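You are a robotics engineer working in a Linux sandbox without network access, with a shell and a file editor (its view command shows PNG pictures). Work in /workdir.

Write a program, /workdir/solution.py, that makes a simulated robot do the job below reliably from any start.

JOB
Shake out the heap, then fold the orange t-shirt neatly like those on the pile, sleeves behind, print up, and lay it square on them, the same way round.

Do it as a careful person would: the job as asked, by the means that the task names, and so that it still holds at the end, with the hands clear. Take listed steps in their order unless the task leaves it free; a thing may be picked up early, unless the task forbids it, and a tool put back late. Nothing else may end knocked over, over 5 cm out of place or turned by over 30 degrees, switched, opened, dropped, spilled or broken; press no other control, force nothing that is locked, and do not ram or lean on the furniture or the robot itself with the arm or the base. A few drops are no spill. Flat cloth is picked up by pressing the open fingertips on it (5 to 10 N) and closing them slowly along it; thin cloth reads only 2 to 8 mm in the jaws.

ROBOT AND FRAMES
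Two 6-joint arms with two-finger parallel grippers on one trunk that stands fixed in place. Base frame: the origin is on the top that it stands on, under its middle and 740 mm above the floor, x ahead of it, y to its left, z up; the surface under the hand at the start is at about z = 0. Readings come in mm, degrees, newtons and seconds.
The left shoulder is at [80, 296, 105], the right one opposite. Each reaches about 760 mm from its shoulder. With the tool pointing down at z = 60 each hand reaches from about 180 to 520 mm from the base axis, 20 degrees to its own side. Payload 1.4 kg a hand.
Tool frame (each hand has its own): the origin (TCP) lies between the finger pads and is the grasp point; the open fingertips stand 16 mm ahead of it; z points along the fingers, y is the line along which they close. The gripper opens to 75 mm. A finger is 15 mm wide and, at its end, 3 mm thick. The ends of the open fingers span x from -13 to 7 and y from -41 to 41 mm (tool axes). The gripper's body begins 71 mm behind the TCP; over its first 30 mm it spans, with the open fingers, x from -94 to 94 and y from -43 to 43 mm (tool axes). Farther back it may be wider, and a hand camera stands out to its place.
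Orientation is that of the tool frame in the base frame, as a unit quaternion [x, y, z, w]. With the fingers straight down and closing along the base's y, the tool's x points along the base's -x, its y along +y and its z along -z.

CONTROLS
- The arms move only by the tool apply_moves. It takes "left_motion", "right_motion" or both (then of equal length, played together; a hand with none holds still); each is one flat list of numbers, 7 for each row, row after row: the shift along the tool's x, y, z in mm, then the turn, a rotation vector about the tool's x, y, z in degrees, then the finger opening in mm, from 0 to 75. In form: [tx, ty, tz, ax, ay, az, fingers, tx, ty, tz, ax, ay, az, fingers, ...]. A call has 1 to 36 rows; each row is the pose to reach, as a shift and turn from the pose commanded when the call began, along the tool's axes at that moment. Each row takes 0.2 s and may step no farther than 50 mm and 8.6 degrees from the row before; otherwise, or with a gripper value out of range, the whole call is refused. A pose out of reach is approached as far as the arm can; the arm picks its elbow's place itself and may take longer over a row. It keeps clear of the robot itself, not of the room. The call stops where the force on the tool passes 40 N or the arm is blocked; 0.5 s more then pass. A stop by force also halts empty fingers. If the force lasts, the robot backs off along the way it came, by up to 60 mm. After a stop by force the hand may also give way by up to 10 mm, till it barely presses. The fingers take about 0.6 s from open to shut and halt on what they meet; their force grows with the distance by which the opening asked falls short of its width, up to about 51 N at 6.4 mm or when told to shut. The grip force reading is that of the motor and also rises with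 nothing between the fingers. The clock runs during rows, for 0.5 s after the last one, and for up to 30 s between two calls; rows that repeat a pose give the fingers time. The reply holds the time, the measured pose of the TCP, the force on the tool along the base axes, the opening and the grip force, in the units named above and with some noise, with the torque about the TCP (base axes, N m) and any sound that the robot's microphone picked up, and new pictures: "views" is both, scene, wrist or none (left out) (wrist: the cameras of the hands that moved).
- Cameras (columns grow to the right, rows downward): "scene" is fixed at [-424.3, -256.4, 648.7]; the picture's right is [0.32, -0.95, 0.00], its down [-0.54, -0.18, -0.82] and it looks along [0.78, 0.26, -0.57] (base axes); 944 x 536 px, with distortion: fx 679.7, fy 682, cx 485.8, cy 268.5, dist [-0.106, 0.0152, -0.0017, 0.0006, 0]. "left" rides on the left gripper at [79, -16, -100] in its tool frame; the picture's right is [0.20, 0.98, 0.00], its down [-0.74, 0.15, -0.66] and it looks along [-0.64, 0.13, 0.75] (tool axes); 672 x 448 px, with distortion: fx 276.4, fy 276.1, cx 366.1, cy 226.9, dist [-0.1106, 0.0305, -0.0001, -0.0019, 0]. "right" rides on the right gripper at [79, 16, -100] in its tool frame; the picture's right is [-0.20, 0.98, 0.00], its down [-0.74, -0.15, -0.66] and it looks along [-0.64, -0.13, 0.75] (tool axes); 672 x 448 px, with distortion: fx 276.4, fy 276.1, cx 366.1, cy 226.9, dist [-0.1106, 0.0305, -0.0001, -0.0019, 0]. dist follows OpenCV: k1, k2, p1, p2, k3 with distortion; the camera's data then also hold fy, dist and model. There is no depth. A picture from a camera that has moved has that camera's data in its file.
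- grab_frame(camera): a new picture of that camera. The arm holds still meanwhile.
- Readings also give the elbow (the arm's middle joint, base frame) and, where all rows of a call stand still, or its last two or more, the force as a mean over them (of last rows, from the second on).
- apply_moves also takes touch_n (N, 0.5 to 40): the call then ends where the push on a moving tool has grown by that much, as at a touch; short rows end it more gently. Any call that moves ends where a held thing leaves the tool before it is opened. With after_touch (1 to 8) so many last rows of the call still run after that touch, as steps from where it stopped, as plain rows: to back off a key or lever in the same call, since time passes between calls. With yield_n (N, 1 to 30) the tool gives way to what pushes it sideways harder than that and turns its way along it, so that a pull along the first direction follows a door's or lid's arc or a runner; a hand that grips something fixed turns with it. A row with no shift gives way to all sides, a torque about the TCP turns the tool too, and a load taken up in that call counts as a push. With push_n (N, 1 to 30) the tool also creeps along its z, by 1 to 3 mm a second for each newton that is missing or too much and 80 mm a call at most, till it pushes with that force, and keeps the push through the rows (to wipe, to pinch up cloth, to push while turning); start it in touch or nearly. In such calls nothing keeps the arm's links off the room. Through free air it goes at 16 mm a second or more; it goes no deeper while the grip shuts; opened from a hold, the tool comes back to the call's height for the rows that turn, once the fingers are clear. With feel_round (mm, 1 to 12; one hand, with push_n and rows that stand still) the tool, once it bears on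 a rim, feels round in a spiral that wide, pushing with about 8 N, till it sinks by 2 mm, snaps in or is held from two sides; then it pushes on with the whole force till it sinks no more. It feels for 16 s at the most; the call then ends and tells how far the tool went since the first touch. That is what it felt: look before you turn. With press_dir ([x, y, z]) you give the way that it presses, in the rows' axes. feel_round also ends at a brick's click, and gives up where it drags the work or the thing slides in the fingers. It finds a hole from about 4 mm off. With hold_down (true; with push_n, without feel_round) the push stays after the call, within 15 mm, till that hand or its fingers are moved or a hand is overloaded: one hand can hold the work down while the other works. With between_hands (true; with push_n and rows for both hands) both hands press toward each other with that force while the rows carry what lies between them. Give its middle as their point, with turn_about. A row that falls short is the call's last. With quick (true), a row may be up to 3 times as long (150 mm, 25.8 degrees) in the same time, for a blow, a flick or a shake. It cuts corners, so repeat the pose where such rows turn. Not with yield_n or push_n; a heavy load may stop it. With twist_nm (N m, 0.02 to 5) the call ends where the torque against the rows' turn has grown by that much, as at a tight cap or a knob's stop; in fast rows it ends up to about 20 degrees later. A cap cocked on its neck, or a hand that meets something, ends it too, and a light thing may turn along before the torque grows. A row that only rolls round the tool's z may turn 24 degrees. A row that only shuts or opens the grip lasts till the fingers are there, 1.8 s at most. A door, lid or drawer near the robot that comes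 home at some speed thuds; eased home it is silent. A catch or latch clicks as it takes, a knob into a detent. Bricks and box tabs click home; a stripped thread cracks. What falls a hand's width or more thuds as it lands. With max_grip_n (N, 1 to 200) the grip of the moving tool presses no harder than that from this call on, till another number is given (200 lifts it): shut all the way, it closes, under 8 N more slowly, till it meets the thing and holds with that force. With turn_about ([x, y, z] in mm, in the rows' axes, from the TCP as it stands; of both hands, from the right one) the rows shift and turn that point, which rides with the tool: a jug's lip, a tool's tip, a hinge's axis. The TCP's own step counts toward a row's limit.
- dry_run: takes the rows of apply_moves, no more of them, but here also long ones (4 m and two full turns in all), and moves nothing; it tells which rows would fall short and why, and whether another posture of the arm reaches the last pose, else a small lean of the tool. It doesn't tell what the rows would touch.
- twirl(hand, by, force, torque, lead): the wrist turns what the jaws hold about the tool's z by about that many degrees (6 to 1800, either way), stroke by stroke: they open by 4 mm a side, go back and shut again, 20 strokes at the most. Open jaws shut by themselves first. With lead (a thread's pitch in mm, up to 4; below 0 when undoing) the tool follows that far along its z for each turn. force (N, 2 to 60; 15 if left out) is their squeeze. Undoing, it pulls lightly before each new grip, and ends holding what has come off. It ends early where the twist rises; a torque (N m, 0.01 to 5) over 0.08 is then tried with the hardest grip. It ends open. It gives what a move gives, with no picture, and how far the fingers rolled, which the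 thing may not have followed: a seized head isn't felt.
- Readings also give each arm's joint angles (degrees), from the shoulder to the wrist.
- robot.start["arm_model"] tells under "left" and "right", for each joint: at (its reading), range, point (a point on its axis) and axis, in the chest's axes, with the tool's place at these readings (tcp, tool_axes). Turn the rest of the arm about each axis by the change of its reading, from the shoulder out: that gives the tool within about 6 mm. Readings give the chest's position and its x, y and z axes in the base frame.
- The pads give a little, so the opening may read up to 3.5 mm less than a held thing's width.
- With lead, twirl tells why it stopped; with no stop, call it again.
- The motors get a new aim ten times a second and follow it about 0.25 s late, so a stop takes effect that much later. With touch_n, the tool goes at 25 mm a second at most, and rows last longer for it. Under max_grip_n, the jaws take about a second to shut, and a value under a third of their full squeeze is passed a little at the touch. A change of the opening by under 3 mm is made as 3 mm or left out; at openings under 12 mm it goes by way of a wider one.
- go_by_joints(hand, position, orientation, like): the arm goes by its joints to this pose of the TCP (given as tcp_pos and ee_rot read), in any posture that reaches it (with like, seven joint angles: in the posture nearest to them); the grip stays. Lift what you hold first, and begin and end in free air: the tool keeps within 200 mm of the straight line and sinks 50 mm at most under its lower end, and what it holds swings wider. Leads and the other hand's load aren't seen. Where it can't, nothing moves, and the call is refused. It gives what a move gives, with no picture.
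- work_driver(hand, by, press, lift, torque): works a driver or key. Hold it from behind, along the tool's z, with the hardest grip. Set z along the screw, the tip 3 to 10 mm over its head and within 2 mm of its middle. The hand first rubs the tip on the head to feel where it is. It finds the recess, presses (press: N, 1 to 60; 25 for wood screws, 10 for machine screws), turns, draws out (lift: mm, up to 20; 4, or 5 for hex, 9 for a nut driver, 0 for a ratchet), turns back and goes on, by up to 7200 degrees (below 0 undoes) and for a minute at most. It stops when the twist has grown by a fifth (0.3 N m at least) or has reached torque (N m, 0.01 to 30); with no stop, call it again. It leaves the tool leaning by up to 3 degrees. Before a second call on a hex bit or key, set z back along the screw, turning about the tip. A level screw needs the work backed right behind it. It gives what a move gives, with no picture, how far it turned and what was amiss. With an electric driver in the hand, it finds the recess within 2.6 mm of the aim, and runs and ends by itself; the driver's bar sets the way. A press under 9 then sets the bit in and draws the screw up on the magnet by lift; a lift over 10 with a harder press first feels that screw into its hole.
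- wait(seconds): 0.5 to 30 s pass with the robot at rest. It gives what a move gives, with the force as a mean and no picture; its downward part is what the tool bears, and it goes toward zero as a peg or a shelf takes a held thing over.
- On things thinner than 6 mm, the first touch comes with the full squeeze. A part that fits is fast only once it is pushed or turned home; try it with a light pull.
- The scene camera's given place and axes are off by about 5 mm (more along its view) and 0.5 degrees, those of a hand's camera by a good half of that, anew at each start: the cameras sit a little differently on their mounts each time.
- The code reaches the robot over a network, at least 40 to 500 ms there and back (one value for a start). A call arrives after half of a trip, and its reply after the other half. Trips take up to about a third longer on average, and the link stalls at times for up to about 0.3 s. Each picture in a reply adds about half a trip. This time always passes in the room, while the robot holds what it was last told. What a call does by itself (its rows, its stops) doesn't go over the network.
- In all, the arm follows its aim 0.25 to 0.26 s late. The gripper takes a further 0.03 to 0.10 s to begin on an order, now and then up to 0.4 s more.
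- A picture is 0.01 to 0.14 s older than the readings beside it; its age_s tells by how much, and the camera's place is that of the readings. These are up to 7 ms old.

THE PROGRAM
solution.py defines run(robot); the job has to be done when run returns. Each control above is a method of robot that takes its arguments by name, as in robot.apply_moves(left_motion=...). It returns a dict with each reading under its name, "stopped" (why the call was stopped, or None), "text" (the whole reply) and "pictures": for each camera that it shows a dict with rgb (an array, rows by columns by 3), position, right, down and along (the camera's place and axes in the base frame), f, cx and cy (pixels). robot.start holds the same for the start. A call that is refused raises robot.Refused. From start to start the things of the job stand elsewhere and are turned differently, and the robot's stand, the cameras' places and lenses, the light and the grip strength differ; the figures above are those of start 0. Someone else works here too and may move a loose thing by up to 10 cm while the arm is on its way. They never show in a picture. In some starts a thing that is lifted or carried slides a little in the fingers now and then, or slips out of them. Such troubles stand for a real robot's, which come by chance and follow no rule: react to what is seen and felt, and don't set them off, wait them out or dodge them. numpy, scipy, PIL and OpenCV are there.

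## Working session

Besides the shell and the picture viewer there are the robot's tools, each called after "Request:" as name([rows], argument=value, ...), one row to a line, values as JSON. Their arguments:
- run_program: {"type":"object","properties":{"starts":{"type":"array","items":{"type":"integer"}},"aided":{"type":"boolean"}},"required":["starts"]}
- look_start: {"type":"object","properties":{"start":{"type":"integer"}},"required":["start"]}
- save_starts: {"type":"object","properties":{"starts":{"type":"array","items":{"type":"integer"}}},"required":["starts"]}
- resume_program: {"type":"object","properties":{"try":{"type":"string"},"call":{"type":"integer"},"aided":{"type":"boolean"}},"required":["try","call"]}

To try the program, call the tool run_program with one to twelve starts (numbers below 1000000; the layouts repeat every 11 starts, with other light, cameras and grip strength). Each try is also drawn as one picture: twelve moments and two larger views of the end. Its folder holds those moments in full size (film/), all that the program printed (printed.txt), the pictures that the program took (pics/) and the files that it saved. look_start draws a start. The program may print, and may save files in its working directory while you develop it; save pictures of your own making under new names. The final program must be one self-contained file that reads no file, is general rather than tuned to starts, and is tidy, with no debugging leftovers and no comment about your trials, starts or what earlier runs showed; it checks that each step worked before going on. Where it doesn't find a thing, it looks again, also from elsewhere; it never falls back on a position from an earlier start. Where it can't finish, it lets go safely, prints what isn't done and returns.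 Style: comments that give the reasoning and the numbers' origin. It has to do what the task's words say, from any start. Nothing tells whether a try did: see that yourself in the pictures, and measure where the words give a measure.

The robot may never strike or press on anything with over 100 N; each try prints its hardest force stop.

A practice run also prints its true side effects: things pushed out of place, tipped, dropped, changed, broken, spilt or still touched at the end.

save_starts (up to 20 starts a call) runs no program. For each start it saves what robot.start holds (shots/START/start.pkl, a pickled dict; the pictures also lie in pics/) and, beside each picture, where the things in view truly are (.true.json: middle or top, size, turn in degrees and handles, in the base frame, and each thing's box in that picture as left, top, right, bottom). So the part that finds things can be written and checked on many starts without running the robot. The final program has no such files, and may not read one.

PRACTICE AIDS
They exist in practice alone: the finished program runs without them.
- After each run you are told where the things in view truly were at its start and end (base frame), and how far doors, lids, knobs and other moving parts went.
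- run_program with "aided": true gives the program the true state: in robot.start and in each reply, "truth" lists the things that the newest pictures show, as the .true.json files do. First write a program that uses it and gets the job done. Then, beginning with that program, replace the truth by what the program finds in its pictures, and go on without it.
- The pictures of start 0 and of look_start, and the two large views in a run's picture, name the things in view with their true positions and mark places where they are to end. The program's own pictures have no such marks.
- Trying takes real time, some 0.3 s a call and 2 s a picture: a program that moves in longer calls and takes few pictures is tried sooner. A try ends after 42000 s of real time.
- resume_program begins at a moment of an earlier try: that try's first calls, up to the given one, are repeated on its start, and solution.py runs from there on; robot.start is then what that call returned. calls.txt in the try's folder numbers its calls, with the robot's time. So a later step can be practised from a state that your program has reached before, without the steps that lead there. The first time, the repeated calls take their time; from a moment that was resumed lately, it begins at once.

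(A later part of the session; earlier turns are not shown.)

```bash
cd /workdir && cat dev/harness.py dev/base.py dev/mk.sh dev/e11.py dev/e13.py dev/e14.py
```

```text
# ================================================================ development harness
import os, pickle, time, traceback, re
START = int(re.search(r'start(\d+)', os.getcwd()).group(1)) if re.search(r'start(\d+)', os.getcwd()) else -1
T0 = time.time()
np.set_printoptions(suppress=True, linewidth=170, precision=1)
def log(*a):
    with open('log.txt', 'a') as f: print(*a, file=f)
class Spy:
    def __init__(s, robot): s.r, s.start, s.Refused, s.n, s.truth = robot, robot.start, robot.Refused, 0, None
    def __getattr__(s, name):
        def call(**kw):
            r = getattr(s.r, name)(**kw); s.n += 1
            if name != 'grab_frame':
                rows = max([len(kw.get(h + '_motion', ())) // 7 for h in HANDS])
                log('#%d %s %d rows t=%.1f wall=%.0f %s' % (s.n, name[:5], rows, r.get('time', -1), time.time() - T0, r.get('stopped') or ''),
                    *['| %s %s F%s o%.1f g%.0f' % (h[0], np.round(r[h + '_tcp_pos']), np.round(r[h + '_ft_force']), r[h + '_opening'], r[h + '_grip_force']) for h in HANDS if h + '_motion' in kw],
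                    *[k for k in r if ' hand ' in k or 'sound' in k or 'heard' in k])
            for t in (r.get("truth") or [] if name == "grab_frame" else []):
                if 'orange' in t['name']:
                    s.truth = t
                    log('#%d   truth' % s.n, {k: t[k] for k in t if k in ('own_corners', 'neck', 'lies_open', 'top_z', 'size', 'yaw')})
            return r
        return call
def mosaic(sight, z=3):
    pts = sight.grid.at(z); acc = 0; ws = 1e-6
    for p in sight.pictures:
        w = (p.sample(p.free, pts) > 0) * (p.place[2] / np.linalg.norm(pts - p.place, axis=-1)) ** 12
        acc = acc + w[..., None] * p.sample(p.rgb, pts); ws = ws + w
    return np.ascontiguousarray((acc / ws[..., None]).astype(np.uint8)[..., ::-1])
COUNT = [0]
def show(sight, tag, marks=(), lines=(), spy=None, grid=None, z=3):
    COUNT[0] += 1
    big = Sight.__new__(Sight); big.grid = grid or Grid((0, 470), (-330, 330), 1.0); big.pictures = sight.pictures
    im = mosaic(big, z); px = lambda p: tuple(int(round(v)) for v in big.grid.to_cell(np.asarray(p)[:2])[::-1])
    for p in sight.outline[::4]: cv2.circle(im, px(p), 0, (0, 255, 0))
    for m in marks: cv2.circle(im, px(m), 5, (255, 0, 0), 2)
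    for l in lines: cv2.polylines(im, [np.array([px(p) for p in l])], True, (255, 255, 0), 1)
    if spy and spy.truth and 'own_corners' in spy.truth:
        for n, c in zip(('h', 'h', 's', 's', 'n'), spy.truth['own_corners'] + [spy.truth['neck']]):
            cv2.putText(im, n, np.add(px(c), (-4, 4)), 0, .5, (255, 255, 255), 1)
    cv2.imwrite('v%02d_%s.jpg' % (COUNT[0], tag), im)
    with open('v%02d.pkl' % COUNT[0], 'wb') as f:
        pickle.dump([dict(p.__dict__, rgb=cv2.imencode('.png', p.rgb)[1], free=cv2.imencode('.png', p.free)[1]) for p in sight.pictures], f)
    log('  view', COUNT[0], tag, 'call', spy.n if spy else '', 'area %.0f unseen %d' % (sight.area, len(sight.unseen)))
def save_state(w):
    with open('/workdir/dev/state/%d.pkl' % START, 'wb') as f:
        pickle.dump((w.room.__dict__, {h: {k: v for k, v in w.arms[h].__dict__.items() if k != 'room'} for h in HANDS}, w.wood), f)
def resume(cls, spy):
    w = cls.__new__(cls); w.robot, w.reply, w.room = spy, spy.start, Room()
    room, arms, *more = pickle.load(open('/workdir/dev/state/%d.pkl' % START, 'rb')); w.room.__dict__.update(room); w.arms = {}; w.middle = 0.0
    w.wood = more[0] if more else {(p['hand'] or 'scene'): p['wood'] for p in pickle.load(open('/workdir/runs/017_start%d/calib.pkl' % START, 'rb'))}
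    for h in HANDS:
        a = w.arms[h] = Arm.__new__(Arm); a.__dict__.update(arms[h]); a.room = w.room
    w.adrift = set(HANDS); w.anchor()
    for h in HANDS:
        w.arms[h].grip = OPEN if w.reply[h + '_opening'] > 15 else 0.0
    return w
def run(robot):
    try: experiment(Spy(robot))
    except Exception:
        log(traceback.format_exc()); print(traceback.format_exc().splitlines()[-1][-120:])
def hanging(w, spy, tag):
    cv2.imwrite('h%02d_%s.jpg' % (COUNT[0], tag), w.grab('scene')['rgb'][..., ::-1])
def begin(spy):
    w = Pusher(spy)
    pics = [w.picture(c, spy.start['pictures'][c]) for c in ('left', 'right', 'scene')]
    for q in ([22, -8, 92, 84, 90, -60], [-5, -14, 102, 64, 90, 50], SURVEY):
        w.go({h: np.array(q, float) for h in HANDS}, {'hold': HANDS, 'rows': 2})
        pics += [w.picture(h) for h in HANDS]
    pics.append(w.picture('scene'))
    for c in ('left', 'right', 'scene'):
        own = [p for p in pics if (p.hand or 'scene') == c]; w.wood[c] = wood_colour(own)
        for p in own: p.wood = w.wood[c]
    n = calibrate(pics, w.arms); measure_room(pics, w.room)
    log('calib', n, w.room.far, w.room.left, w.room.right, w.wood)
    save_state(w); w.calib = pics
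    with open('calib.pkl', 'wb') as f: pickle.dump([dict(p.__dict__, rgb=cv2.imencode('.png', p.rgb)[1], free=cv2.imencode('.png', p.free)[1]) for p in pics], f)
    return w, Sight(pics[-3:-1], w.room, 10)
def again(w, z, fn):
    for k in range(3):
        try: return fn(w.survey(z))
        except Missed: log('MISSED')
    raise Trouble('missed thrice')
#!/bin/bash
# mk.sh experiment-file [extra src files]
cd /workdir
( echo 'import os; os.environ["OPENBLAS_NUM_THREADS"]="1"; os.environ["OMP_NUM_THREADS"]="1"'; cat src/[a-z]_*.py ${@:2} dev/harness.py $1 ) > solution.py; python3 -m py_compile solution.py && wc -l solution.py
LIMIT = 4300
F = 84.
class Strip:
    """collar to the left; `at` counts down from the collar's tips and in from the far edge"""
    def __init__(self, sight):
        up = direction(90); out = -left_of(up); along = sight.outline @ up
        edge = np.array([sight.border(sight.centre + (t - sight.centre @ up) * up, out) for t in np.linspace(along.min() + 30, along.max() - 70, 12)])
        slope, offset = np.polyfit(edge @ up, edge @ out, 1)
        self.up = unit(up + slope * out); self.inward = left_of(self.up)
        self.top, way, self.misfit = sight.yoke(self.up, YOKE[np.abs(YOKE[:, 1]) <= 70])
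        self.half = (self.top - offset * out) @ self.inward; self.origin = self.top - self.half * self.inward
        self.length = (self.top - sight.border(self.top - 200 * self.up, -self.up)) @ self.up
        self.widths = [(sight.border(self.at(t, 40), self.inward) - self.origin) @ self.inward for t in (60, 100, 140, 200, 280, self.length - 30)]
        e, a = sight.emblem()
        log('strip half %.0f length %.0f misfit %.1f way %.0f bow %.1f' % (self.half, self.length, self.misfit, heading(way) - heading(self.up), np.abs(edge @ out - slope * (edge @ up) - offset).max()), np.round(self.widths), 'print', a, (e - self.origin) @ self.inward if a else '')
    def at(self, down, across): return self.origin - down * self.up + across * self.inward
def second_fold(w, s, spy, var):
    st = Strip(s); W = np.clip(st.half + F, 164, 178); n, u = st.inward, st.up
    spots = {'left': s.border(st.at(100, W), u) - 20 * u, 'right': s.border(st.at(300, W), -u) + 18 * u}
    cost, gs = w.best_grasps({h: (p, heading(n)) for h, p in spots.items()}); log('cost', cost)
    show(s, 'fold1', list(spots.values()) + [st.top], [[st.at(0, 0), st.at(st.length, 0), st.at(st.length, W), st.at(0, W)]], spy=spy)
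    w.pinch(gs, opening=34)
    a = {h: w.arms[h].tip()[:2] + SIDE[h] * 2 * u for h in HANDS}; R = {h: w.arms[h].orientation() for h in HANDS}
    top = {'left': (138, 136), 'right': (100, 98)} if 't' in var else dict.fromkeys(HANDS, (125, 128))
    def at(f, g, pace=.6): return {**{h: (xyz(a[h] - f * top[h][0] * n, 10 + g * (top[h][1] - 10)), R[h]) for h in HANDS}, 'pace': pace}
    w.go(at(.2, .3), at(1, 1, .7), {'hold': HANDS, 'rows': 1}); w.check_hold(HANDS); hanging(w, spy, 'fold2')
    w.go(at(.8, .9), at(0.03, 0.02)); w.check_hold(HANDS); w.release(HANDS, 28)
def half_fold(w, s, spy, var):
    st = Strip(s); u, n = st.up, st.inward; D = 205; H = 50 if 'L' in var else 110 if 'H' in var else 80
    mid = st.at(D, 80); spots = {'left': s.border(mid, -n) + 14 * n, 'right': s.border(mid, n) - 14 * n}
    cost, gs = w.best_grasps({h: (p, heading(n)) for h, p in spots.items()}); log('cost', cost)
    show(s, 'strip', list(spots.values()), spy=spy); w.pinch(gs, opening=40)
    a = {h: w.arms[h].tip()[:2] - SIDE[h] * 2 * n for h in HANDS}; R = {h: w.arms[h].orientation() for h in HANDS}
    rest = st.length - D; T = 2 * rest - 24 - .7 * H + 40
    path = [(.1 * H, .5 * H), (.3 * H, H)] + [(t, H) for t in np.linspace(.3 * H, T - 90, 4)[1:]] + [(T - 30, 26), (T, 12)]
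    q = {h: w.arms[h].q for h in HANDS}; steps = []
    for t, z in path:
        q = w.solve({h: reach(xyz(a[h] - t * u, z), w.arms[h].orientation(q[h]) if 0 else R[h], (1.5, .1, .6)) for h in HANDS}, q)[0]
        steps.append({**q, 'straight': True, 'pace': .55})
    w.go(*steps[:4]); w.check_hold(HANDS); hanging(w, spy, 'half'); w.go(*steps[4:]); w.check_hold(HANDS); w.release(HANDS, 28)
class Packet:
    def __init__(self, sight, up):
        xy = sight.grid.xy[sight.mask]; best = None
        for u in direction(heading(up) + np.arange(-40, 41, 1.)).T:
            low, high = np.percentile(xy @ np.array([u, left_of(u)]).T, [1, 99], axis=0)
            if best is None or np.prod(high - low) < best[0]: best = (np.prod(high - low), u, low, high)
        _, self.up, low, high = best; self.size = (high - low) / .98 + 3; self.centre = (low + high) / 2 @ [self.up, left_of(self.up)]
        log('packet', self.centre, '%.0f' % heading(self.up), self.size, 'fill %.2f' % (sight.area / np.prod(self.size)))
    def box(self): return self.centre + np.array([[-1, -1], [-1, 1], [1, 1], [1, -1]]) * self.size / 2 @ [self.up, left_of(self.up)]
def tow_plan(w, pk, goal, goal_up, leads, scale=1.):
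    best = None; t = np.linspace(0, 1, 41)[:, None]
    for lead in leads:
        d = np.min(pk.size / 2 / (np.abs(direction(lead)) + 1e-6)) - 12; behind = scale * (72 ** 2 / d + d) - d
        e0, e1 = direction(heading(pk.up) + lead), direction(heading(goal_up) + lead); a0, a1 = pk.centre - behind * e0, goal - behind * e1; D = np.linalg.norm(a1 - a0)
        for k0, k1 in itertools.product((.15, .3, .45, .6, .8, 1.), (.05, .1, .2, .3, .45, .6)):
            p = [a0, a0 + k0 * D * e0, a1 - k1 * D * e1, a1]
            axle = (1 - t) ** 3 * p[0] + 3 * t * (1 - t) ** 2 * p[1] + 3 * t * t * (1 - t) * p[2] + t ** 3 * p[3]
            e = unit((1 - t) ** 2 * (p[1] - p[0]) + 2 * t * (1 - t) * (p[2] - p[1]) + t * t * (p[3] - p[2]))
            yaw = np.degrees(np.unwrap(np.arctan2(e[:, 1], e[:, 0]))) - lead; up = direction(yaw).T; centre = axle + behind * e
            far = centre[:, 0] + np.abs(up) @ pk.size / 2 - (w.room.far - 10)
            cost = 3 * np.maximum(far, 0).max() ** 2
            for foot, r in ((w.arms['right'].base, 62), (w.arms['left'].base, 62), (np.zeros(2), 62)):
                rel = foot - centre; gap = np.linalg.norm(np.maximum(np.abs(np.c_[(rel * up).sum(1), (rel * left_of(up)).sum(1)]) - pk.size / 2, 0), axis=1)
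                cost += 3 * np.maximum(r - gap, 0).max() ** 2
            step = np.linalg.norm(np.diff(axle, axis=0), axis=1) + 1e-6; near = np.linalg.norm(centre - goal, axis=1)[1:] < 200
            cost += (np.diff(yaw) ** 2 / step * (1 + 5 * near)).sum()
            if best is None or cost < best[0]: best = (cost, lead, centre + d * e, yaw, centre, d)
    log('tow plan cost %.0f lead %.0f' % best[:2]); return best
def side_shot(w, spy, tag):
    hanging(w, spy, tag); cv2.imwrite('h%02d_%s_r.jpg' % (COUNT[0], tag), w.grab('right')['rgb'][..., ::-1])
def let_go(w, h):
    back = -w.arms[h].orientation()[:, 2]; tip = w.arms[h].tip(); R = w.arms[h].orientation()
    w.go({h: (tip + [0, 0, 6], R), 'grip': 24., 'rows': 3}, {h: (tip + 45 * back + [0, 0, 6], R), 'pace': .4}, {h: (tip + 45 * back + [0, 0, 90], R)})
def tow(w, s, pk, goal, goal_up, leads, top, lift, tilt, spy, scale=1.):
    h = 'right'; cost, lead, grip, yaw, centre, d = tow_plan(w, pk, goal, goal_up, leads, scale); e = direction(heading(pk.up) + lead)
    edge = s.border(pk.centre, e); show(s, 'packet', [edge], [pk.box(), np.vstack([grip, grip[::-1]])], spy=spy, z=12)
    w.scoop(h, edge, -e, tilt, 14, 58); w.check_hold([h]); R = w.arms[h].orientation(); g0 = w.arms[h].tip()[:2]
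    rel = (g0 - pk.centre) @ e; log('grip at %.0f planned %.0f' % (rel, d)); steps = []; lefts = []
    along = np.r_[0, np.cumsum(np.linalg.norm(np.diff(grip, axis=0), axis=1))]; pick = [0]
    for k in range(1, 41):
        if along[k] - along[pick[-1]] > 45 or abs(yaw[k] - yaw[pick[-1]]) > 10 or k == 40: pick.append(k)
    for k in pick[1:]:
        e = direction(yaw[k] + lead); left = along[-1] - along[k]; tip = centre[k] + rel * e
        gap = np.linalg.norm(tip - goal)
        z = min(np.interp(left, [0, 90], [top + 16, top + lift]), np.interp(gap, [190, 270], [top + lift, 25])) if top else 22 - 8 * (k == 40)
        steps.append({h: (xyz(tip, z), turn([0, 0, yaw[k] - yaw[0]]) @ R), 'pace': .55}); lefts.append(left); log('   ', tip, '%.0f %.0f' % (z, yaw[k]))
    cut = [int(np.abs(np.array(lefts) - v).argmin()) + 1 for v in (300, 120)]
    w.go({h: w.raised(h, 22), 'pace': .5}, *steps[:cut[0]])
    if top: side_shot(w, spy, 'towA')
    if cut[1] > cut[0]: w.go(*steps[cut[0]:cut[1]])
    if top: side_shot(w, spy, 'towB')
    w.go(*steps[cut[1]:]); w.check_hold([h]); let_go(w, h)
def look_pile(w, spy, tag, centre, c, marks=()):
    ps = [w.look_at('right', xyz(centre, 40), 340, off) for off in (-70 * c, 70 * c)]; w.anchor()
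    x, y = centre; box = centre + np.array([[-1, -1], [-1, 1], [1, 1], [1, -1]]) * [99.5, 90] @ [c, left_of(c)]
    s = Sight(ps, w.room, 52, Grid((x - 220, x + 220), (y - 220, y + 280), 2.0), True); pk = Packet(s, c)
    log('off', (pk.centre - centre) @ np.array([c, left_of(c)]).T, 'turn %.0f' % wrap(heading(pk.up) - heading(c)), [(t['name'][7:11], t['centre'], t['yaw']) for t in w.reply.get('truth', []) if 'folded' in t['name']])
    show(s, tag, [], [box, pk.box()], spy=spy, grid=Grid((x - 200, x + 200), (y - 280, y + 280), 1.0), z=52); hanging(w, spy, tag)
    return s, pk
def nudge(w, s, pk, centre, c, spy, top=41):
    h = 'right'; u, l = pk.up, left_of(pk.up); want, spin = centre - pk.centre, np.radians(wrap(heading(c) - heading(u))); C = 72.; best = None
    if np.hypot(np.linalg.norm(want), 110 * spin) < 12: return False
    for out, side in ((-u, l), (l, u), (-l, u)):
        for t in (-55, -28, 0, 28, 55):
            edge = s.border(pk.centre + t * side, out); p = edge - 14 * out - pk.centre
            A = np.vstack([C * C * np.eye(2) + np.outer(p, p), 110 * left_of(p)]) / (C * C + p @ p); b = np.r_[want, 110 * spin]
            v = np.linalg.lstsq(A, b, rcond=None)[0]
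            if v @ out < .35 * np.linalg.norm(v): continue
            miss = np.linalg.norm(A @ v - b) + .03 * abs(t)
            if best is None or miss < best[0]: best = (miss, edge, out, v, np.degrees((A @ v)[2] / 110))
    if best is None or best[0] > .8 * np.linalg.norm(b): log('no nudge helps'); return False
    miss, edge, out, v, spin = best; log('nudge', edge, out, v, '%.0f miss %.0f' % (spin, miss))
    w.scoop(h, edge, -out, 25, 14, 54, top); w.check_hold([h]); R = w.arms[h].orientation(); g = w.arms[h].tip()
    w.go({h: (xyz(g[:2] + .2 * v, top + 22), R), 'pace': .4}, {h: (xyz(g[:2] + v + 3 * out, top + 16), turn([0, 0, spin]) @ R), 'pace': .35}); let_go(w, h)
    return True
def fold_all(w, flat, spy, var, centre, c):
    try: w.lay_crosswise(flat, -F)
    except Missed: again(w, 3, lambda s: w.lay_crosswise(Flat(s), -F))
    again(w, 6, lambda s: second_fold(w, s, spy, var))
    again(w, 8, lambda s: half_fold(w, s, spy, var)); s = w.survey(12); pk = Packet(s, direction(90)); hanging(w, spy, 'packet')
    place(w, s, pk, spy, var, centre, c)
def place(w, s, pk, spy, var, centre, c):
    lift = 100 if 'U' in var else 30 if 'D' in var else 55
    if 'S' in var:
        tow(w, s, pk, np.array([270., -200]), direction(heading(c) + 45), [180], 0, 0, 40, spy); s = w.survey(12); pk = Packet(s, direction(heading(c) + 45))
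        tow(w, s, pk, centre + 6 * c, c, [-150], 41, lift, 40, spy, .85)
    else: tow(w, s, pk, centre + 6 * c, c, [180], 41, lift, 40, spy, .7 if 'k' in var else .9)
    for k in range(3):
        s, pk = look_pile(w, spy, 'end', centre, c)
        if k == 2 or not nudge(w, s, pk, centre, c, spy): break
def experiment(spy):
    var = VARIANTS[START]; log('variant', var)
    w, s = begin(spy)
    pile = [t for t in spy.start['truth'] if 'blue' in t['name']][0]; c = direction(pile['yaw'] + 90); centre = np.array(pile['centre'][:2])
    fold_all(w, w.shake_out(s), spy, var, centre, c)
VARIANTS = {-1: 'tMS', 0: 'tM', 2: 'tLk', 3: 'HU', 5: 'tMD', 6: 'tHk', 7: 'LU', 8: 'MDk', 9: 'tLD', 10: 'tM', 11: 'Mk', 13: 'tMUk', 15: 'tHD', 24: 'Lk', 26: 'tM'}
LIMIT = 1e9
class Strip:
    """`at` counts down from the collar's tips and in from the far edge"""
    def __init__(self, sight, up):
        out = left_of(up) * np.sign(left_of(up)[0]); along = sight.outline @ up
        edge = np.array([sight.border(sight.centre + (t - sight.centre @ up) * up, out) for t in np.linspace(along.min() + 30, along.max() - 70, 12)])
        slope, offset = np.polyfit(edge @ up, edge @ out, 1)
        self.up = unit(up + slope * out); self.inward = -left_of(self.up) * np.sign(left_of(up)[0])
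        self.top, way, self.misfit = sight.yoke(self.up, YOKE[np.abs(YOKE[:, 1]) <= 70])
        self.half = (self.top - offset * out) @ self.inward; self.origin = self.top - self.half * self.inward
        self.length = (self.top - sight.border(self.top - 200 * self.up, -self.up)) @ self.up
        self.widths = [(sight.border(self.at(t, 40), self.inward) - self.origin) @ self.inward for t in (60, 100, 140, 200, 280, self.length - 30)]
        log('strip half %.0f length %.0f misfit %.1f way %.0f' % (self.half, self.length, self.misfit, heading(way) - heading(self.up)), np.round(self.widths))
    def at(self, down, across): return self.origin - down * self.up + across * self.inward
class Brace:
    def __init__(self, hands, closings=None):
        self.hands = hands
        left, right = (hands.arms[h].tip()[:2] for h in HANDS)
        self.centre, self.span, self.z = (left + right) / 2, np.linalg.norm(left - right), 0.0
        self.heading = 90 + wrap(heading(left - right) - 90)
        self.skew = {h: hands.yaw(h) - self.heading for h in HANDS}
        self.q = {h: hands.arms[h].q for h in HANDS}; self.worst = 0
    def to(self, centre, z, along=None, pace=.6, span=None):
        a, b = np.r_[self.centre, self.z, self.heading, self.span], np.r_[centre, z, self.heading if along is None else along, span or self.span]
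        steps = []
        for x, y, z, along, span in np.linspace(a, b, 1 + int(np.ceil(max(np.linalg.norm((b - a)[:3]) / 85, abs(b - a)[3] / 24, .1))))[1:]:
            self.q, cost = self.hands.solve({h: reach(xyz([x, y] + SIDE[h] * span / 2 * direction(along), z), tool(along + self.skew[h]), (.4, .2, .3)) for h in HANDS}, self.q)
            steps.append({**self.q, 'straight': True, 'pace': pace}); self.worst = max(self.worst, cost)
            log('    ', np.round([x, y, z, along]), 'cost %.0f' % cost, *[(round(float(np.linalg.norm(self.hands.arms[h].tip(self.q[h]) - xyz([x, y] + SIDE[h] * span / 2 * direction(along), z))), 1), np.round(turn_between(tool(along + self.skew[h]), self.hands.arms[h].orientation(self.q[h])))) for h in HANDS])
        self.centre, self.z, self.heading, self.span = b[:2], b[2], b[3], b[4]
        return steps
def shots(w, spy, tag):
    for c in ('scene', 'left', 'right'): cv2.imwrite('h%02d_%s_%s.jpg' % (COUNT[0], tag, c[0]), w.grab(c)['rgb'][..., ::-1])
def across_grasps(w, far, near, n, far_hand, near_turn=0):
    """n points from far to near"""
    gs = {far_hand: (far, heading(n)), OTHER[far_hand]: (near, heading(n) + near_turn)}
    return {h: gs[h] for h in HANDS}
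def half_fold(w, s, spy, up, end_y, far_hand, D=205):
    st = Strip(s, up); u, n = st.up, st.inward
    mid = st.at(D, 80); far, near = s.border(mid, -n) + 12 * n, s.border(mid, n) - 12 * n
    gs = across_grasps(w, far, near, n, far_hand); log('cost', w.pinch_postures(gs)[1])
    show(s, 'strip', [far, near], spy=spy); w.pinch(gs, opening=40)
    b = Brace(w); along = 0 if far_hand == 'left' else 180; end = np.array([295., end_y]); up = np.array([0, np.sign(up[1])])
    w.go(*b.to(b.centre, 60, span=b.span + 4), *b.to((b.centre + end + 290 * up) / 2, 235, along), *b.to(end + 290 * up, 235)); w.check_hold(HANDS); shots(w, spy, 'hang')
    w.go(*b.to(end + 180 * up, 165, pace=.55)); shots(w, spy, 'touch')
    w.go(*b.to(end + 40 * up, 50, pace=.55), *b.to(end, 14, pace=.5)); w.check_hold(HANDS); w.release(HANDS, 30)
def carry(w, s, spy, up, goal, goal_heading, top, near_turn=45):
    box = Box(s, up); u = box.up; n = left_of(u) * -np.sign(left_of(u)[0]); log('packet', box.centre, heading(u), box.size, box.fill)
    turning = wrap(goal_heading - heading(u)); far_hand = 'left' if turning > 0 else 'right'
    mid = box.centre + (box.size[0] / 2 - 48) * u; far, near = s.border(mid, -n) + 12 * n, s.border(mid, n) - 12 * n
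    gs = across_grasps(w, far, near, n, far_hand, near_turn * np.sign(turning)); log('cost', w.pinch_postures(gs, turning)[1])
    show(s, 'packet', [far, near], [box.corners()], spy=spy, z=12); w.pinch(gs, opening=44, turning=turning)
    b = Brace(w); c = direction(goal_heading); end = goal + (box.size[0] / 2 - 48) * c; along = b.heading + turning; hang = box.size[0] - 48
    start = end - (hang + 5) * c
    w.go(*b.to(b.centre - 20 * u, 60, span=b.span + 4), *b.to(b.centre - 80 * u, hang + 25)); w.check_hold(HANDS); shots(w, spy, 'lift')
    w.go(*b.to((b.centre + start) / 2 + [30, 0], hang + top + 40, (b.heading + along) / 2), *b.to(start, hang + top + 25, along), {'hold': HANDS, 'rows': 2}); w.check_hold(HANDS); shots(w, spy, 'over')
    w.go(*b.to(start + 10 * c, hang + top - 5, pace=.4), *b.to(end - 15 * c, top + 40, pace=.5), *b.to(end, top + 16, pace=.4)); w.check_hold(HANDS); w.release(HANDS, 30)
def experiment(spy):
    w = resume(Pusher, spy)
    half_fold(w, w.survey(8), spy, direction(90), -150, 'right')
    carry(w, w.survey(12), spy, direction(90), np.array([280., 60]), 0, 0)
    s = w.survey(12); box = Box(s, direction(0)); log('packet', box.centre, heading(box.up), box.size, box.fill); show(s, 'end', [], [box.corners()], spy=spy, z=12); shots(w, spy, 'end')
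LIMIT = 1e9
class Strip:
    """`at` counts down from the collar's tips and in from the far edge"""
    def __init__(self, sight):
        up = direction(90); out = -left_of(up); along = sight.outline @ up; self.sight = sight
        edge = np.array([sight.border(sight.centre + (t - sight.centre @ up) * up, out) for t in np.linspace(along.min() + 30, along.max() - 70, 12)])
        slope, offset = np.polyfit(edge @ up, edge @ out, 1)
        self.up = unit(up + slope * out); self.inward = left_of(self.up)
        self.top, way, self.misfit = sight.yoke(self.up, YOKE[np.abs(YOKE[:, 1]) <= 70])
        self.half = (self.top - offset * out) @ self.inward; self.origin = self.top - self.half * self.inward
        self.length = (self.top - sight.border(self.top - 200 * self.up, -self.up)) @ self.up
        self.widths = [(sight.border(self.at(t, 40), self.inward) - self.origin) @ self.inward for t in (60, 100, 140, 200, 280, self.length - 30)]
        log('strip half %.0f length %.0f misfit %.1f way %.0f head %.0f' % (self.half, self.length, self.misfit, heading(way) - heading(self.up), heading(self.up)), np.round(self.widths), self.origin)
    def at(self, down, across): return self.origin - down * self.up + across * self.inward
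def shots(w, spy, tag, cams=('scene',)):
    for c in cams: cv2.imwrite('h%02d_%s_%s.jpg' % (COUNT[0], tag, c[0]), w.grab(c)['rgb'][..., ::-1])
def fold_over(w, travel, land, pitch, loft, cams=('scene',)):
    a = {h: w.arms[h].tip()[:2] for h in HANDS}; R = {h: tool(w.yaw(h)) for h in HANDS}; steps = []
    for f in (.05, .2, .35, .5, .65, .8, .92, 1):
        st = {'pace': .55}
        for h, d in travel.items():
            n = np.linalg.norm(d); z = min(loft * n + 18, 24 + .95 * n * f, land + 1.0 * n * (1 - f))
            st[h] = (xyz(a[h] + f * d, z), turn(pitch * f * unit(np.cross([0, 0, 1.], xyz(d, 0)))) @ R[h])
        steps.append(st)
    w.go(*steps[:5]); w.check_hold(HANDS); shots(w, w.robot, 'mid', cams); w.go(*steps[5:]); w.check_hold(HANDS); shots(w, w.robot, 'down', cams[1:])
    w.release(HANDS, 28, 20 * unit(sum(travel.values())), 60)
def second_fold(w, s, spy, var):
    st = Strip(s); W = np.clip(2 * st.half, 162, 172); n, u = st.inward, st.up
    hem = s.border(s.border(st.at(st.length - 40, W), n) - 12 * n, -u) + 10 * u
    rel = s.outline - st.origin; tip = s.outline[(rel @ n - 1000 * (rel @ u < -220)).argmax()]; way = s.inward(tip); log('sleeve tip', (tip - st.origin) @ np.array([-u, n]).T)
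    gs = {'left': (tip + 16 * way, heading(way) + 90), 'right': (hem, heading(n) if 'x' in var else heading(u))}; cost, gs = w.best_grasps(gs); log('cost', cost)
    show(s, 'fold1', [g[0] for g in gs.values()] + [st.top], [[st.at(0, 0), st.at(st.length, 0), st.at(st.length, W), st.at(0, W)]], spy=spy)
    w.pinch(gs, opening=30)
    d = {h: (w.arms[h].tip()[:2] - st.origin) @ n - W for h in HANDS}; log('flaps', d)
    fold_over(w, {h: -(2 * d[h] - 8) * n for h in HANDS}, 18, 40, .4)
def half_fold(w, s, spy, var):
    st = Strip(s); u, n = st.up, st.inward; mid = st.at(st.length - 30, 80)
    far, near = (s.border(s.border(mid, k * n) - 14 * k * n, -u) + 13 * u for k in (-1, 1))
    cost, gs = w.best_grasps({'left': (far, heading(n)), 'right': (near, heading(n) if 'x' in var else heading(u))}); log('cost', cost)
    show(s, 'strip', [far, near], spy=spy); w.pinch(gs, opening=36)
    tips = {h: w.arms[h].tip()[:2] for h in HANDS}; span = np.linalg.norm(far - near); centre = np.mean(st.widths[2:5]) / 2
    fold_over(w, {h: st.at(25, centre - SIDE[h] * span / 2) - tips[h] for h in HANDS}, 24, 20, .45, ('scene', 'left', 'right'))
def carry(w, s, spy, goal, goal_heading, top, var):
    box = Box(s, direction(90)); u = box.up; n = left_of(u); log('packet', box.centre, heading(u), box.size, box.fill)
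    turning = wrap(goal_heading + 180 - heading(u)); gs = {}
    for h in HANDS:
        out = unit(u - SIDE[h] * n); corner = s.border(box.centre + (box.size[0] / 2 - 70) * u - SIDE[h] * (box.size[1] / 2 - 55) * n, out)
        gs[h] = (corner - 14 * out, heading(out))
    cost, gs = w.best_grasps(gs, turning); log('cost', cost, gs)
    show(s, 'packet', [g[0] for g in gs.values()], [box.corners()], spy=spy, z=12); w.pinch(gs, opening=46, turning=turning)
    b = Line(w); c = direction(goal_heading); hang = (b.centre - box.centre) @ u + box.size[0] / 2; aside = (b.centre - box.centre) @ n
    end = goal + (hang - box.size[0] / 2) * c + aside * left_of(-c); along = b.heading + turning; start = end - (hang + 5) * c; log('hang', hang, 'span', b.span, b.heading, b.skew)
    slow = lambda p, *steps: [{**s, 'pace': p} for s in steps]
    w.go(*slow(.6, b.at(b.centre - 15 * u, 50, b.heading), b.at(b.centre - 90 * u, hang + 30, b.heading))); w.check_hold(HANDS); shots(w, spy, 'lift', ('scene', 'left', 'right'))
    here = b.centre - 90 * u
    w.go(*slow(.6, *[b.at(here + f * (start - here), hang + top + 35, b.heading + min(1, 1.3 * f) * turning) for f in (.25, .5, .75, 1)]), {'hold': HANDS, 'rows': 3}); w.check_hold(HANDS); shots(w, spy, 'over', ('scene', 'left', 'right'))
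    w.go(*slow(.45, b.at(start + 12 * c, hang + top - 5, along), b.at(end - 20 * c, top + 42, along), b.at(end, top + 18, along))); w.check_hold(HANDS); w.release(HANDS, 30)
def experiment(spy):
    w = resume(Pusher, spy); var = ''
    w.lay_crosswise(Flat(w.survey()), 82)
    second_fold(w, w.survey(6), spy, var)
    half_fold(w, w.survey(8), spy, var)
    carry(w, w.survey(12), spy, np.array([275., -170]), -15, 0, var)
    s = w.survey(12); box = Box(s, direction(0)); log('packet', box.centre, heading(box.up), box.size, box.fill); show(s, 'end', [], [box.corners()], spy=spy, z=12); shots(w, spy, 'end')
```

```bash
cd /workdir && cat src/b_vision.py; ls runs | tail -50; cat tmp/mont.py tmp/t29.py tmp/t35.py
```

```text
# ---------------------------------------------------------------- pictures

class Picture:
    """A picture with its lens and the camera's best known place."""

    def __init__(self, data, hand=None, q=None):
        self.rgb, self.hand, self.q = data["rgb"], hand, q
        self.matrix = np.array([[data["f"], 0, data["cx"]], [0, data.get("fy", data["f"]), data["cy"]], [0, 0, 1.0]])
        self.dist = np.array(data.get("dist", np.zeros(5)), float)
        self.place = np.array(data["position"], float)
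        self.axes = np.stack([data["right"], data["down"], data["along"]], 1).astype(float)
        self.free, self.wood = None, None

    def project(self, points):
        d = (np.asarray(points, float) - self.place) @ self.axes
        x, y = (d[..., i] / np.maximum(d[..., 2], 1.0) for i in (0, 1))
        k1, k2, p1, p2, k3 = self.dist
        r2 = x * x + y * y
        k = 1 + r2 * (k1 + r2 * (k2 + r2 * k3))
        uv = np.stack([x * k + 2 * p1 * x * y + p2 * (r2 + 2 * x * x), y * k + p1 * (r2 + 2 * y * y) + 2 * p2 * x * y], -1)
        uv = uv * self.matrix.diagonal()[:2] + self.matrix[:2, 2]
        return np.where(((d[..., 2] > 1) & (r2 < 3.5))[..., None], uv, -1000.0).astype(np.float32)

    def sample(self, image, points, outside=0):
        uv = self.project(points)
        return cv2.remap(image, uv[..., 0], uv[..., 1], cv2.INTER_LINEAR, borderValue=(outside,) * 4)

    def logs(self):
        return np.log(cv2.GaussianBlur(self.rgb.astype(np.float32), (0, 0), 0.7) + 4)


class Grid:
    """A map of part of the table: rows run against x and columns against y."""

    def __init__(self, x, y, cell):
        self.cell, self.corner = cell, np.array([x[1], y[1]], float)
        self.xy = np.stack(np.meshgrid(np.arange(x[1], x[0], -cell), np.arange(y[1], y[0], -cell), indexing="ij"), -1)

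    def at(self, z):
        return np.dstack([self.xy, np.full(self.xy.shape[:2], float(z))])

    def to_xy(self, row_col):
        return self.corner - self.cell * np.asarray(row_col, float)

    def to_cell(self, xy):
        return (self.corner - np.asarray(xy, float)) / self.cell

    def read(self, image, xy):
        cells = self.to_cell(xy)
        return ndimage.map_coordinates(np.asarray(image, np.float32), [cells[..., 0], cells[..., 1]], order=1, mode="nearest")


def blur(image, sigma, weight=None):
    if weight is None:
        return cv2.GaussianBlur(np.asarray(image, np.float32), (0, 0), sigma)
    return blur(image * weight, sigma) / (blur(weight, sigma) + 1e-4)


def disc(radius):
    return cv2.getStructuringElement(cv2.MORPH_ELLIPSE, (2 * int(radius) + 1,) * 2)


def morph(mask, operation, radius):
    return cv2.morphologyEx(mask.astype(np.uint8), operation, disc(radius)) > 0


def chroma(logs):
    """log(R/G) and log(G/B): shade drops out, and a colour cast only shifts them."""
    return logs[..., :2] - logs[..., 1:]


# The open gripper as the left hand's camera sees it, in focal lengths from the picture's centre.
# The right camera sees its mirror image.
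OWN_GRIPPER = np.array([[-0.28, -0.21], [-0.88, 0.27], [-0.70, 0.58], [-0.52, 0.85], [0.52, 0.85], [0.77, 0.54],
                        [0.50, 0.11], [0.28, -0.11], [0.22, 0.41], [0.05, 0.41], [0.0, 0.48], [-0.42, 0.47]])


def unhidden(picture, balls):
    """Which pixels are not covered by the camera's own gripper or by the given balls."""
    free = np.ones(picture.rgb.shape[:2], np.uint8)
    if picture.hand:
        outline = OWN_GRIPPER * [SIDE[picture.hand], 1] * picture.matrix[0, 0] + picture.matrix[:2, 2]
        cv2.fillPoly(free, [outline.astype(np.int32)], 0)
        free = cv2.erode(free, disc(8))
    for ball in balls:
        sight = unit(ball[:3] - picture.place)
        across = unit(np.cross(sight, [0.3, 0.2, 1.0]))
        ring = np.array([direction(a) for a in range(0, 360, 30)]) @ [across, np.cross(sight, across)]
        uv = picture.project(ball[:3] + 1.1 * ball[3] * ring)
        if (uv[:, 0] > -999).sum() > 2:
            cv2.fillConvexPoly(free, cv2.convexHull(uv[uv[:, 0] > -999].astype(np.int32)), 0)
    free[:2], free[-2:], free[:, :2], free[:, -2:] = 0, 0, 0, 0
    return cv2.erode(free, disc(4))


def wood_colour(pictures):
    """The chroma of the bare table in one camera's pictures: the commonest one where the table should be."""
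    points = Grid((100, 420), (-420, 420), 5.0).at(0)
    colours = np.vstack([p.sample(chroma(p.logs()), points)[(p.sample(p.free, points) > 0) & (p.sample(p.rgb[..., 0], points) < 250)]
                         for p in pictures])
    counts, a, b = np.histogram2d(*colours.T, bins=75, range=[[-0.4, 1.1]] * 2)
    i, j = np.unravel_index(blur(counts, 1.2).argmax(), counts.shape)
    return np.array([a[i], b[j]], np.float32) + 0.01


def bare_wood(picture, grid):
    """Log brightness of the table from above, and where bare wood is seen."""
    points = grid.at(0)
    logs = picture.sample(picture.logs(), points)
    off = np.abs(blur(chroma(logs), 1.5) - picture.wood)
    bare = (picture.sample(picture.free, points) > 0) & (off[..., 0] < 0.08) & (off[..., 1] < 0.11)
    return logs.mean(-1), bare & (logs[..., 0] < np.log(252))


# ---------------------------------------------------------------- calibration

def grain(picture, grid):
    """The wood's grain and marks from above, evened out in contrast so that shadows drop out."""
    shade, bare = bare_wood(picture, grid)
    steep = picture.place[2] / np.linalg.norm(grid.at(0) - picture.place, axis=-1) > 0.42
    bare = morph(morph(bare & steep, cv2.MORPH_CLOSE, 1), cv2.MORPH_ERODE, 2).astype(np.float32)
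    detail = blur(shade, 1.0, bare) - blur(shade, 3.5, bare)
    return bare * detail / np.sqrt(blur(detail ** 2, 8, bare) + 1e-5), cv2.blur(bare, (49, 49))


def match_grain(first, second, grid, search, tolerance):
    """Pairs of table points that show the same patch of grain in two pictures."""
    (a, a_share), (b, b_share), half = first, second, 24
    b = cv2.copyMakeBorder(b, *[search] * 4, cv2.BORDER_CONSTANT)
    pairs = []
    for i in range(half, a.shape[0] - half, half):
        for j in range(half, a.shape[1] - half, half):
            if a_share[i, j] < 0.7 or b_share[i, j] < 0.6:
                continue
            fit = cv2.matchTemplate(b[i - half:i + half + 1 + 2 * search, j - half:j + half + 1 + 2 * search],
                                    a[i - half:i + half + 1, j - half:j + half + 1], cv2.TM_CCORR_NORMED)
            _, top, _, (x, y) = cv2.minMaxLoc(fit)
            if top > 0.4 and 0 < x < 2 * search and 0 < y < 2 * search:
                dy, dx = ((q - p) / (2 * (2 * top - p - q) + 1e-9)
                          for p, q in ((fit[y - 1, x], fit[y + 1, x]), (fit[y, x - 1], fit[y, x + 1])))
                pairs.append(grid.to_xy([[i, j], [i + y + dy - search, j + x + dx - search]]))
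    if len(pairs) < 6:
        return np.zeros((0, 2, 2))
    pairs = np.array(pairs)
    _, agree = cv2.estimateAffine2D(pairs[:, 0].copy(), pairs[:, 1].copy(), ransacReprojThreshold=tolerance)
    return pairs[agree.ravel() > 0] if agree is not None and agree.sum() >= 6 else pairs[:0]


def camera_slopes(arm, q):
    """How a hand camera's turn (degrees) and place (mm) follow the arm's 15 unknown errors."""
    turns, shifts = arm.links(np.array([q, arm.zero]))
    axes = (turns @ arm.axes[..., None])[..., 0]
    points = (turns @ arm.points[..., None])[..., 0] + shifts
    tcp, tool_axes, _ = arm.read_pose(np.array([q, arm.zero]))
    # The errors are taken about the start posture, where the TCP is right to a few millimetres.
    home = np.radians(np.cross(axes[1], tcp[1] - points[1])).T
    swing = np.radians(np.cross(axes[0], arm.lens(tcp[0], tool_axes[0])[0] - points[0])).T
    none = np.zeros((3, 3))
    return np.block([[axes[0].T, none, tool_axes[0], none], [swing - home, np.eye(3), none, tool_axes[0]]]), home


def calibrate(pictures, arms):
    """Finds the arms' and cameras' errors that make all pictures agree about the table's grain.

    The hands stand 2 to 6 degrees from their readings, which is centimetres on the table. Nearly
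    all of it acts as fixed offsets of the wrist's joints. Returns the number of matched patches."""
    n, grid = len(pictures), Grid((-50, 450), (-640, 640), 1.5)
    spread = np.r_[0.4, 0.4, 0.5, 2.0, 2.0, 2.5, [2.5] * 3, [0.3] * 3, [2.2] * 3]
    slopes, own = np.zeros((n, 6, 2, 15)), np.tile([0.5] * 3 + [6.0] * 3, (n, 1))      # scene camera, as stated
    for i, p in enumerate(pictures):
        if p.hand:
            slopes[i, :, HANDS.index(p.hand)] = camera_slopes(arms[p.hand], p.q)[0]
            own[i] = [0.25] * 3 + [1.0] * 3            # play in the joints, different in each picture
    slopes, prior = slopes.reshape(6 * n, 30), np.tile(spread, 2) ** 2
    stiffness = np.linalg.inv(slopes * prior @ slopes.T + np.diag(own.ravel() ** 2))
    places, axes = np.array([p.place for p in pictures]), np.array([p.axes for p in pictures])
    errors, count = np.zeros((n, 6)), 0

    def on_table(errors, which, rays):
        origin, ray = (places + errors[:, 3:])[which], ((turn(errors[:, :3]) @ axes)[which] @ rays[..., None])[..., 0]
        return origin[:, :2] - ray[:, :2] * (origin[:, 2] / ray[:, 2])[:, None]

    for search, scale in ((30, 6.0), (8, 1.5)):          # coarse, then fine: cells to search, mm to tolerate
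        grains = [grain(p, grid) for p in pictures]
        found = [(i, j, match_grain(grains[i], grains[j], grid, search, 2 * scale)) for i in range(n) for j in range(i)]
        which = np.concatenate([np.tile([i, j], (len(m), 1)) for i, j, m in found])
        spots, count = np.concatenate([m for _, _, m in found]), len(which)
        if count == 0:
            break
        sight = np.dstack([spots, np.zeros((count, 2))]) - np.array([p.place for p in pictures])[which]
        rays = (sight[:, :, None] @ np.array([p.axes for p in pictures])[which])[:, :, 0]
        for _ in range(8):
            hits = [on_table(errors, which[:, s], rays[:, s]) for s in (0, 1)]
            miss, slope = hits[0] - hits[1], np.zeros((count, 2, n, 6))
            for k, nudge in enumerate(0.01 * np.eye(6)):
                for s, sign in ((0, 100), (1, -100)):
                    slope[np.arange(count), :, which[:, s], k] = sign * (on_table(errors + nudge, which[:, s], rays[:, s]) - hits[s])
            # Neighbouring patches overlap and err together, so each counts as if good to 3 mm only.
            weight = np.repeat(1 / (1 + (miss ** 2).sum(1) / scale ** 2) / 9, 2)
            slope = slope.reshape(2 * count, 6 * n)
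            errors -= np.linalg.solve(slope.T * weight @ slope + stiffness,
                                      slope.T @ (weight * miss.ravel()) + stiffness @ errors.ravel()).reshape(n, 6)
        for p, place, frame, error in zip(pictures, places, axes, errors):
            p.place, p.axes = place + error[3:], turn(error[:3]) @ frame
    for h, found in zip(HANDS, (prior * (slopes.T @ stiffness @ errors.ravel())).reshape(2, 15)):
        arm = arms[h]
        arm.shift = found[6:9] - camera_slopes(arm, arm.zero)[1] @ found[:6]
        arm.offset, arm.mount_turn, arm.mount_shift = found[:6], found[9:12], found[12:]
    return count
013_start11
013_start13
013_start15
013_start2
013_start3
013_start5
013_start6
013_start7
013_start8
013_start9
014_start5
015_start7
016_start0
016_start10
016_start11
016_start13
016_start15
016_start2
016_start3
016_start5
016_start6
016_start7
016_start8
016_start9
017_start0
017_start10
017_start11
017_start13
017_start15
017_start2
017_start3
017_start5
017_start6
017_start7
017_start8
017_start9
018_start0
018_start1
018_start10
018_start2
018_start26
018_start3
018_start4
018_start5
018_start6
018_start7
018_start8
018_start9
019_start5
020_start5
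import sys,glob,cv2,numpy as np,os
# mont.py out cols width files...
out=sys.argv[1]; cols=int(sys.argv[2]); W=int(sys.argv[3]); ims=[]
fs=sys.argv[4:]
H=None
for f in fs:
    im=cv2.imread(f)
    if H is None: H=int(W*im.shape[0]/im.shape[1])
    s=min(W/im.shape[1],H/im.shape[0]); im=cv2.resize(im,None,fx=s,fy=s,interpolation=cv2.INTER_AREA if s<1 else cv2.INTER_CUBIC)
    c=np.zeros((H,W,3),np.uint8); c[:min(H,im.shape[0]),:min(W,im.shape[1])]=im[:H,:W]
    parts=f.split('/'); run=[p for p in parts if '_start' in p]
    cv2.putText(c,(run[0].replace('start','') if run else '')+' '+os.path.basename(f)[:-4],(3,14),0,.5,(0,255,255),1); ims.append(c)
while len(ims)%cols: ims.append(np.zeros_like(ims[0]))
cv2.imwrite(out,np.vstack([np.hstack(ims[i:i+cols]) for i in range(0,len(ims),cols)]))
from lv import *
from fake import Fake
open('log.txt','w'); f=Fake(ns); spy=Spy(f); w=Spreader(spy); w.room.far=445; w.room.left=462; w.room.right=-740; f.room=w.room; t=time.time()
ns['show']=lambda *a,**k: None
ns['hanging']=lambda *a,**k: None
ns['side_shot']=lambda *a,**k: None
def view(run,k,z=3): return Sight(loadv('/workdir/runs/%s/v%02d.pkl'%(run,k)),w.room,z)
def T(name,fn):
    print('--',name); w.travel(dict.fromkeys(HANDS,SURVEY),OPEN); t0=f.t
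    try: fn()
    except Exception: traceback.print_exc()
    print('   time %.0f'%(f.t-t0), [w.arms[h].tip().round() for h in HANDS])
def synth(centre,up,size,z=12,grid=TABLE):
    s=Sight.__new__(Sight); s.grid=grid; rel=grid.xy-centre; s.mask=(np.abs(rel@up)<size[0]/2)&(np.abs(rel@left_of(up))<size[1]/2); s.area=s.mask.sum()*4
    s.depth=2*(ndimage.distance_transform_edt(s.mask)-ndimage.distance_transform_edt(~s.mask)); return s
if __name__=='__main__':
  for r,k in ((2,4),(13,5),(3,7),(7,7)):
    s=view('016_start%d'%r,k); fl=Flat(s); T('side %s'%fl.face_up,lambda: w.lay_crosswise(fl,-84 if fl.face_up else 128))
  s=view('012_start15',6,6); fl=Flat(s); print(fl.open,fl.face_up); T('fold1 again',lambda: w.lay_crosswise(fl,-84))
  for v in ('t',''): T('fold2',lambda: second_fold(w,s,spy,v))
  s=view('012_start15',7,8)
  for v in 'LH': T('half',lambda: half_fold(w,s,spy,v)); print([w.arms[h].orientation()[:,2].round(2) for h in HANDS])
  s=synth(np.array([295,-190.]),direction(90),(200,175)); pk=Packet(s,direction(90))
  for x,y,a in [(179,-508,-22),(134,-521,14),(220,-482,2),(80,-512,14),(214,-496,21)]:
    T('tow %d %d %d'%(x,y,a),lambda: tow(w,s,pk,np.array([x,y*1.]),direction(a),[180],41,55,40,spy,.9))
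    cen=np.array([x,y*1.]); g=Grid((x - 220, x + 220), (y - 220, y + 280), 2.0)
    for off,da in (((10,-25),-10),((15,25),10),((25,0),0)):
        s2=synth(cen+off,direction(a+da),(200,175),grid=g); T('nudge',lambda: nudge(w,s2,Packet(s2,direction(a)),cen,direction(a),spy))
from t29 import *
for hd in (-20,0,20):
  print('heading',hd)
  c=direction(hd); l=left_of(c)
  for x in (240,270,300):
    row=[]
    for y in (-100,-150,-200,-250):
        cen=np.array([x,y*1.])
        q,c2=w.pinch_postures({'left':(cen+55*c+75*l,hd),'right':(cen-82*c+75*l,hd)})
        yaws=[heading(w.arms[h].orientation(q[h])[:,1])-90 for h in HANDS]
        for b,z in ((75,50),(0,120),(-75,58)):
            tips={'left':xyz(cen+55*c+b*l,z),'right':xyz(cen-82*c+b*l,z)}
            q,c1=w.solve({h:reach(tips[h],tool(a),(.4,.2,.3)) for h,a in zip(HANDS,yaws)},q)
        row.append('%4.0f/%4.0f %s'%(c2,c1,np.round(wrap(np.array(yaws)-hd))))
    print(x,' | '.join(row))
```

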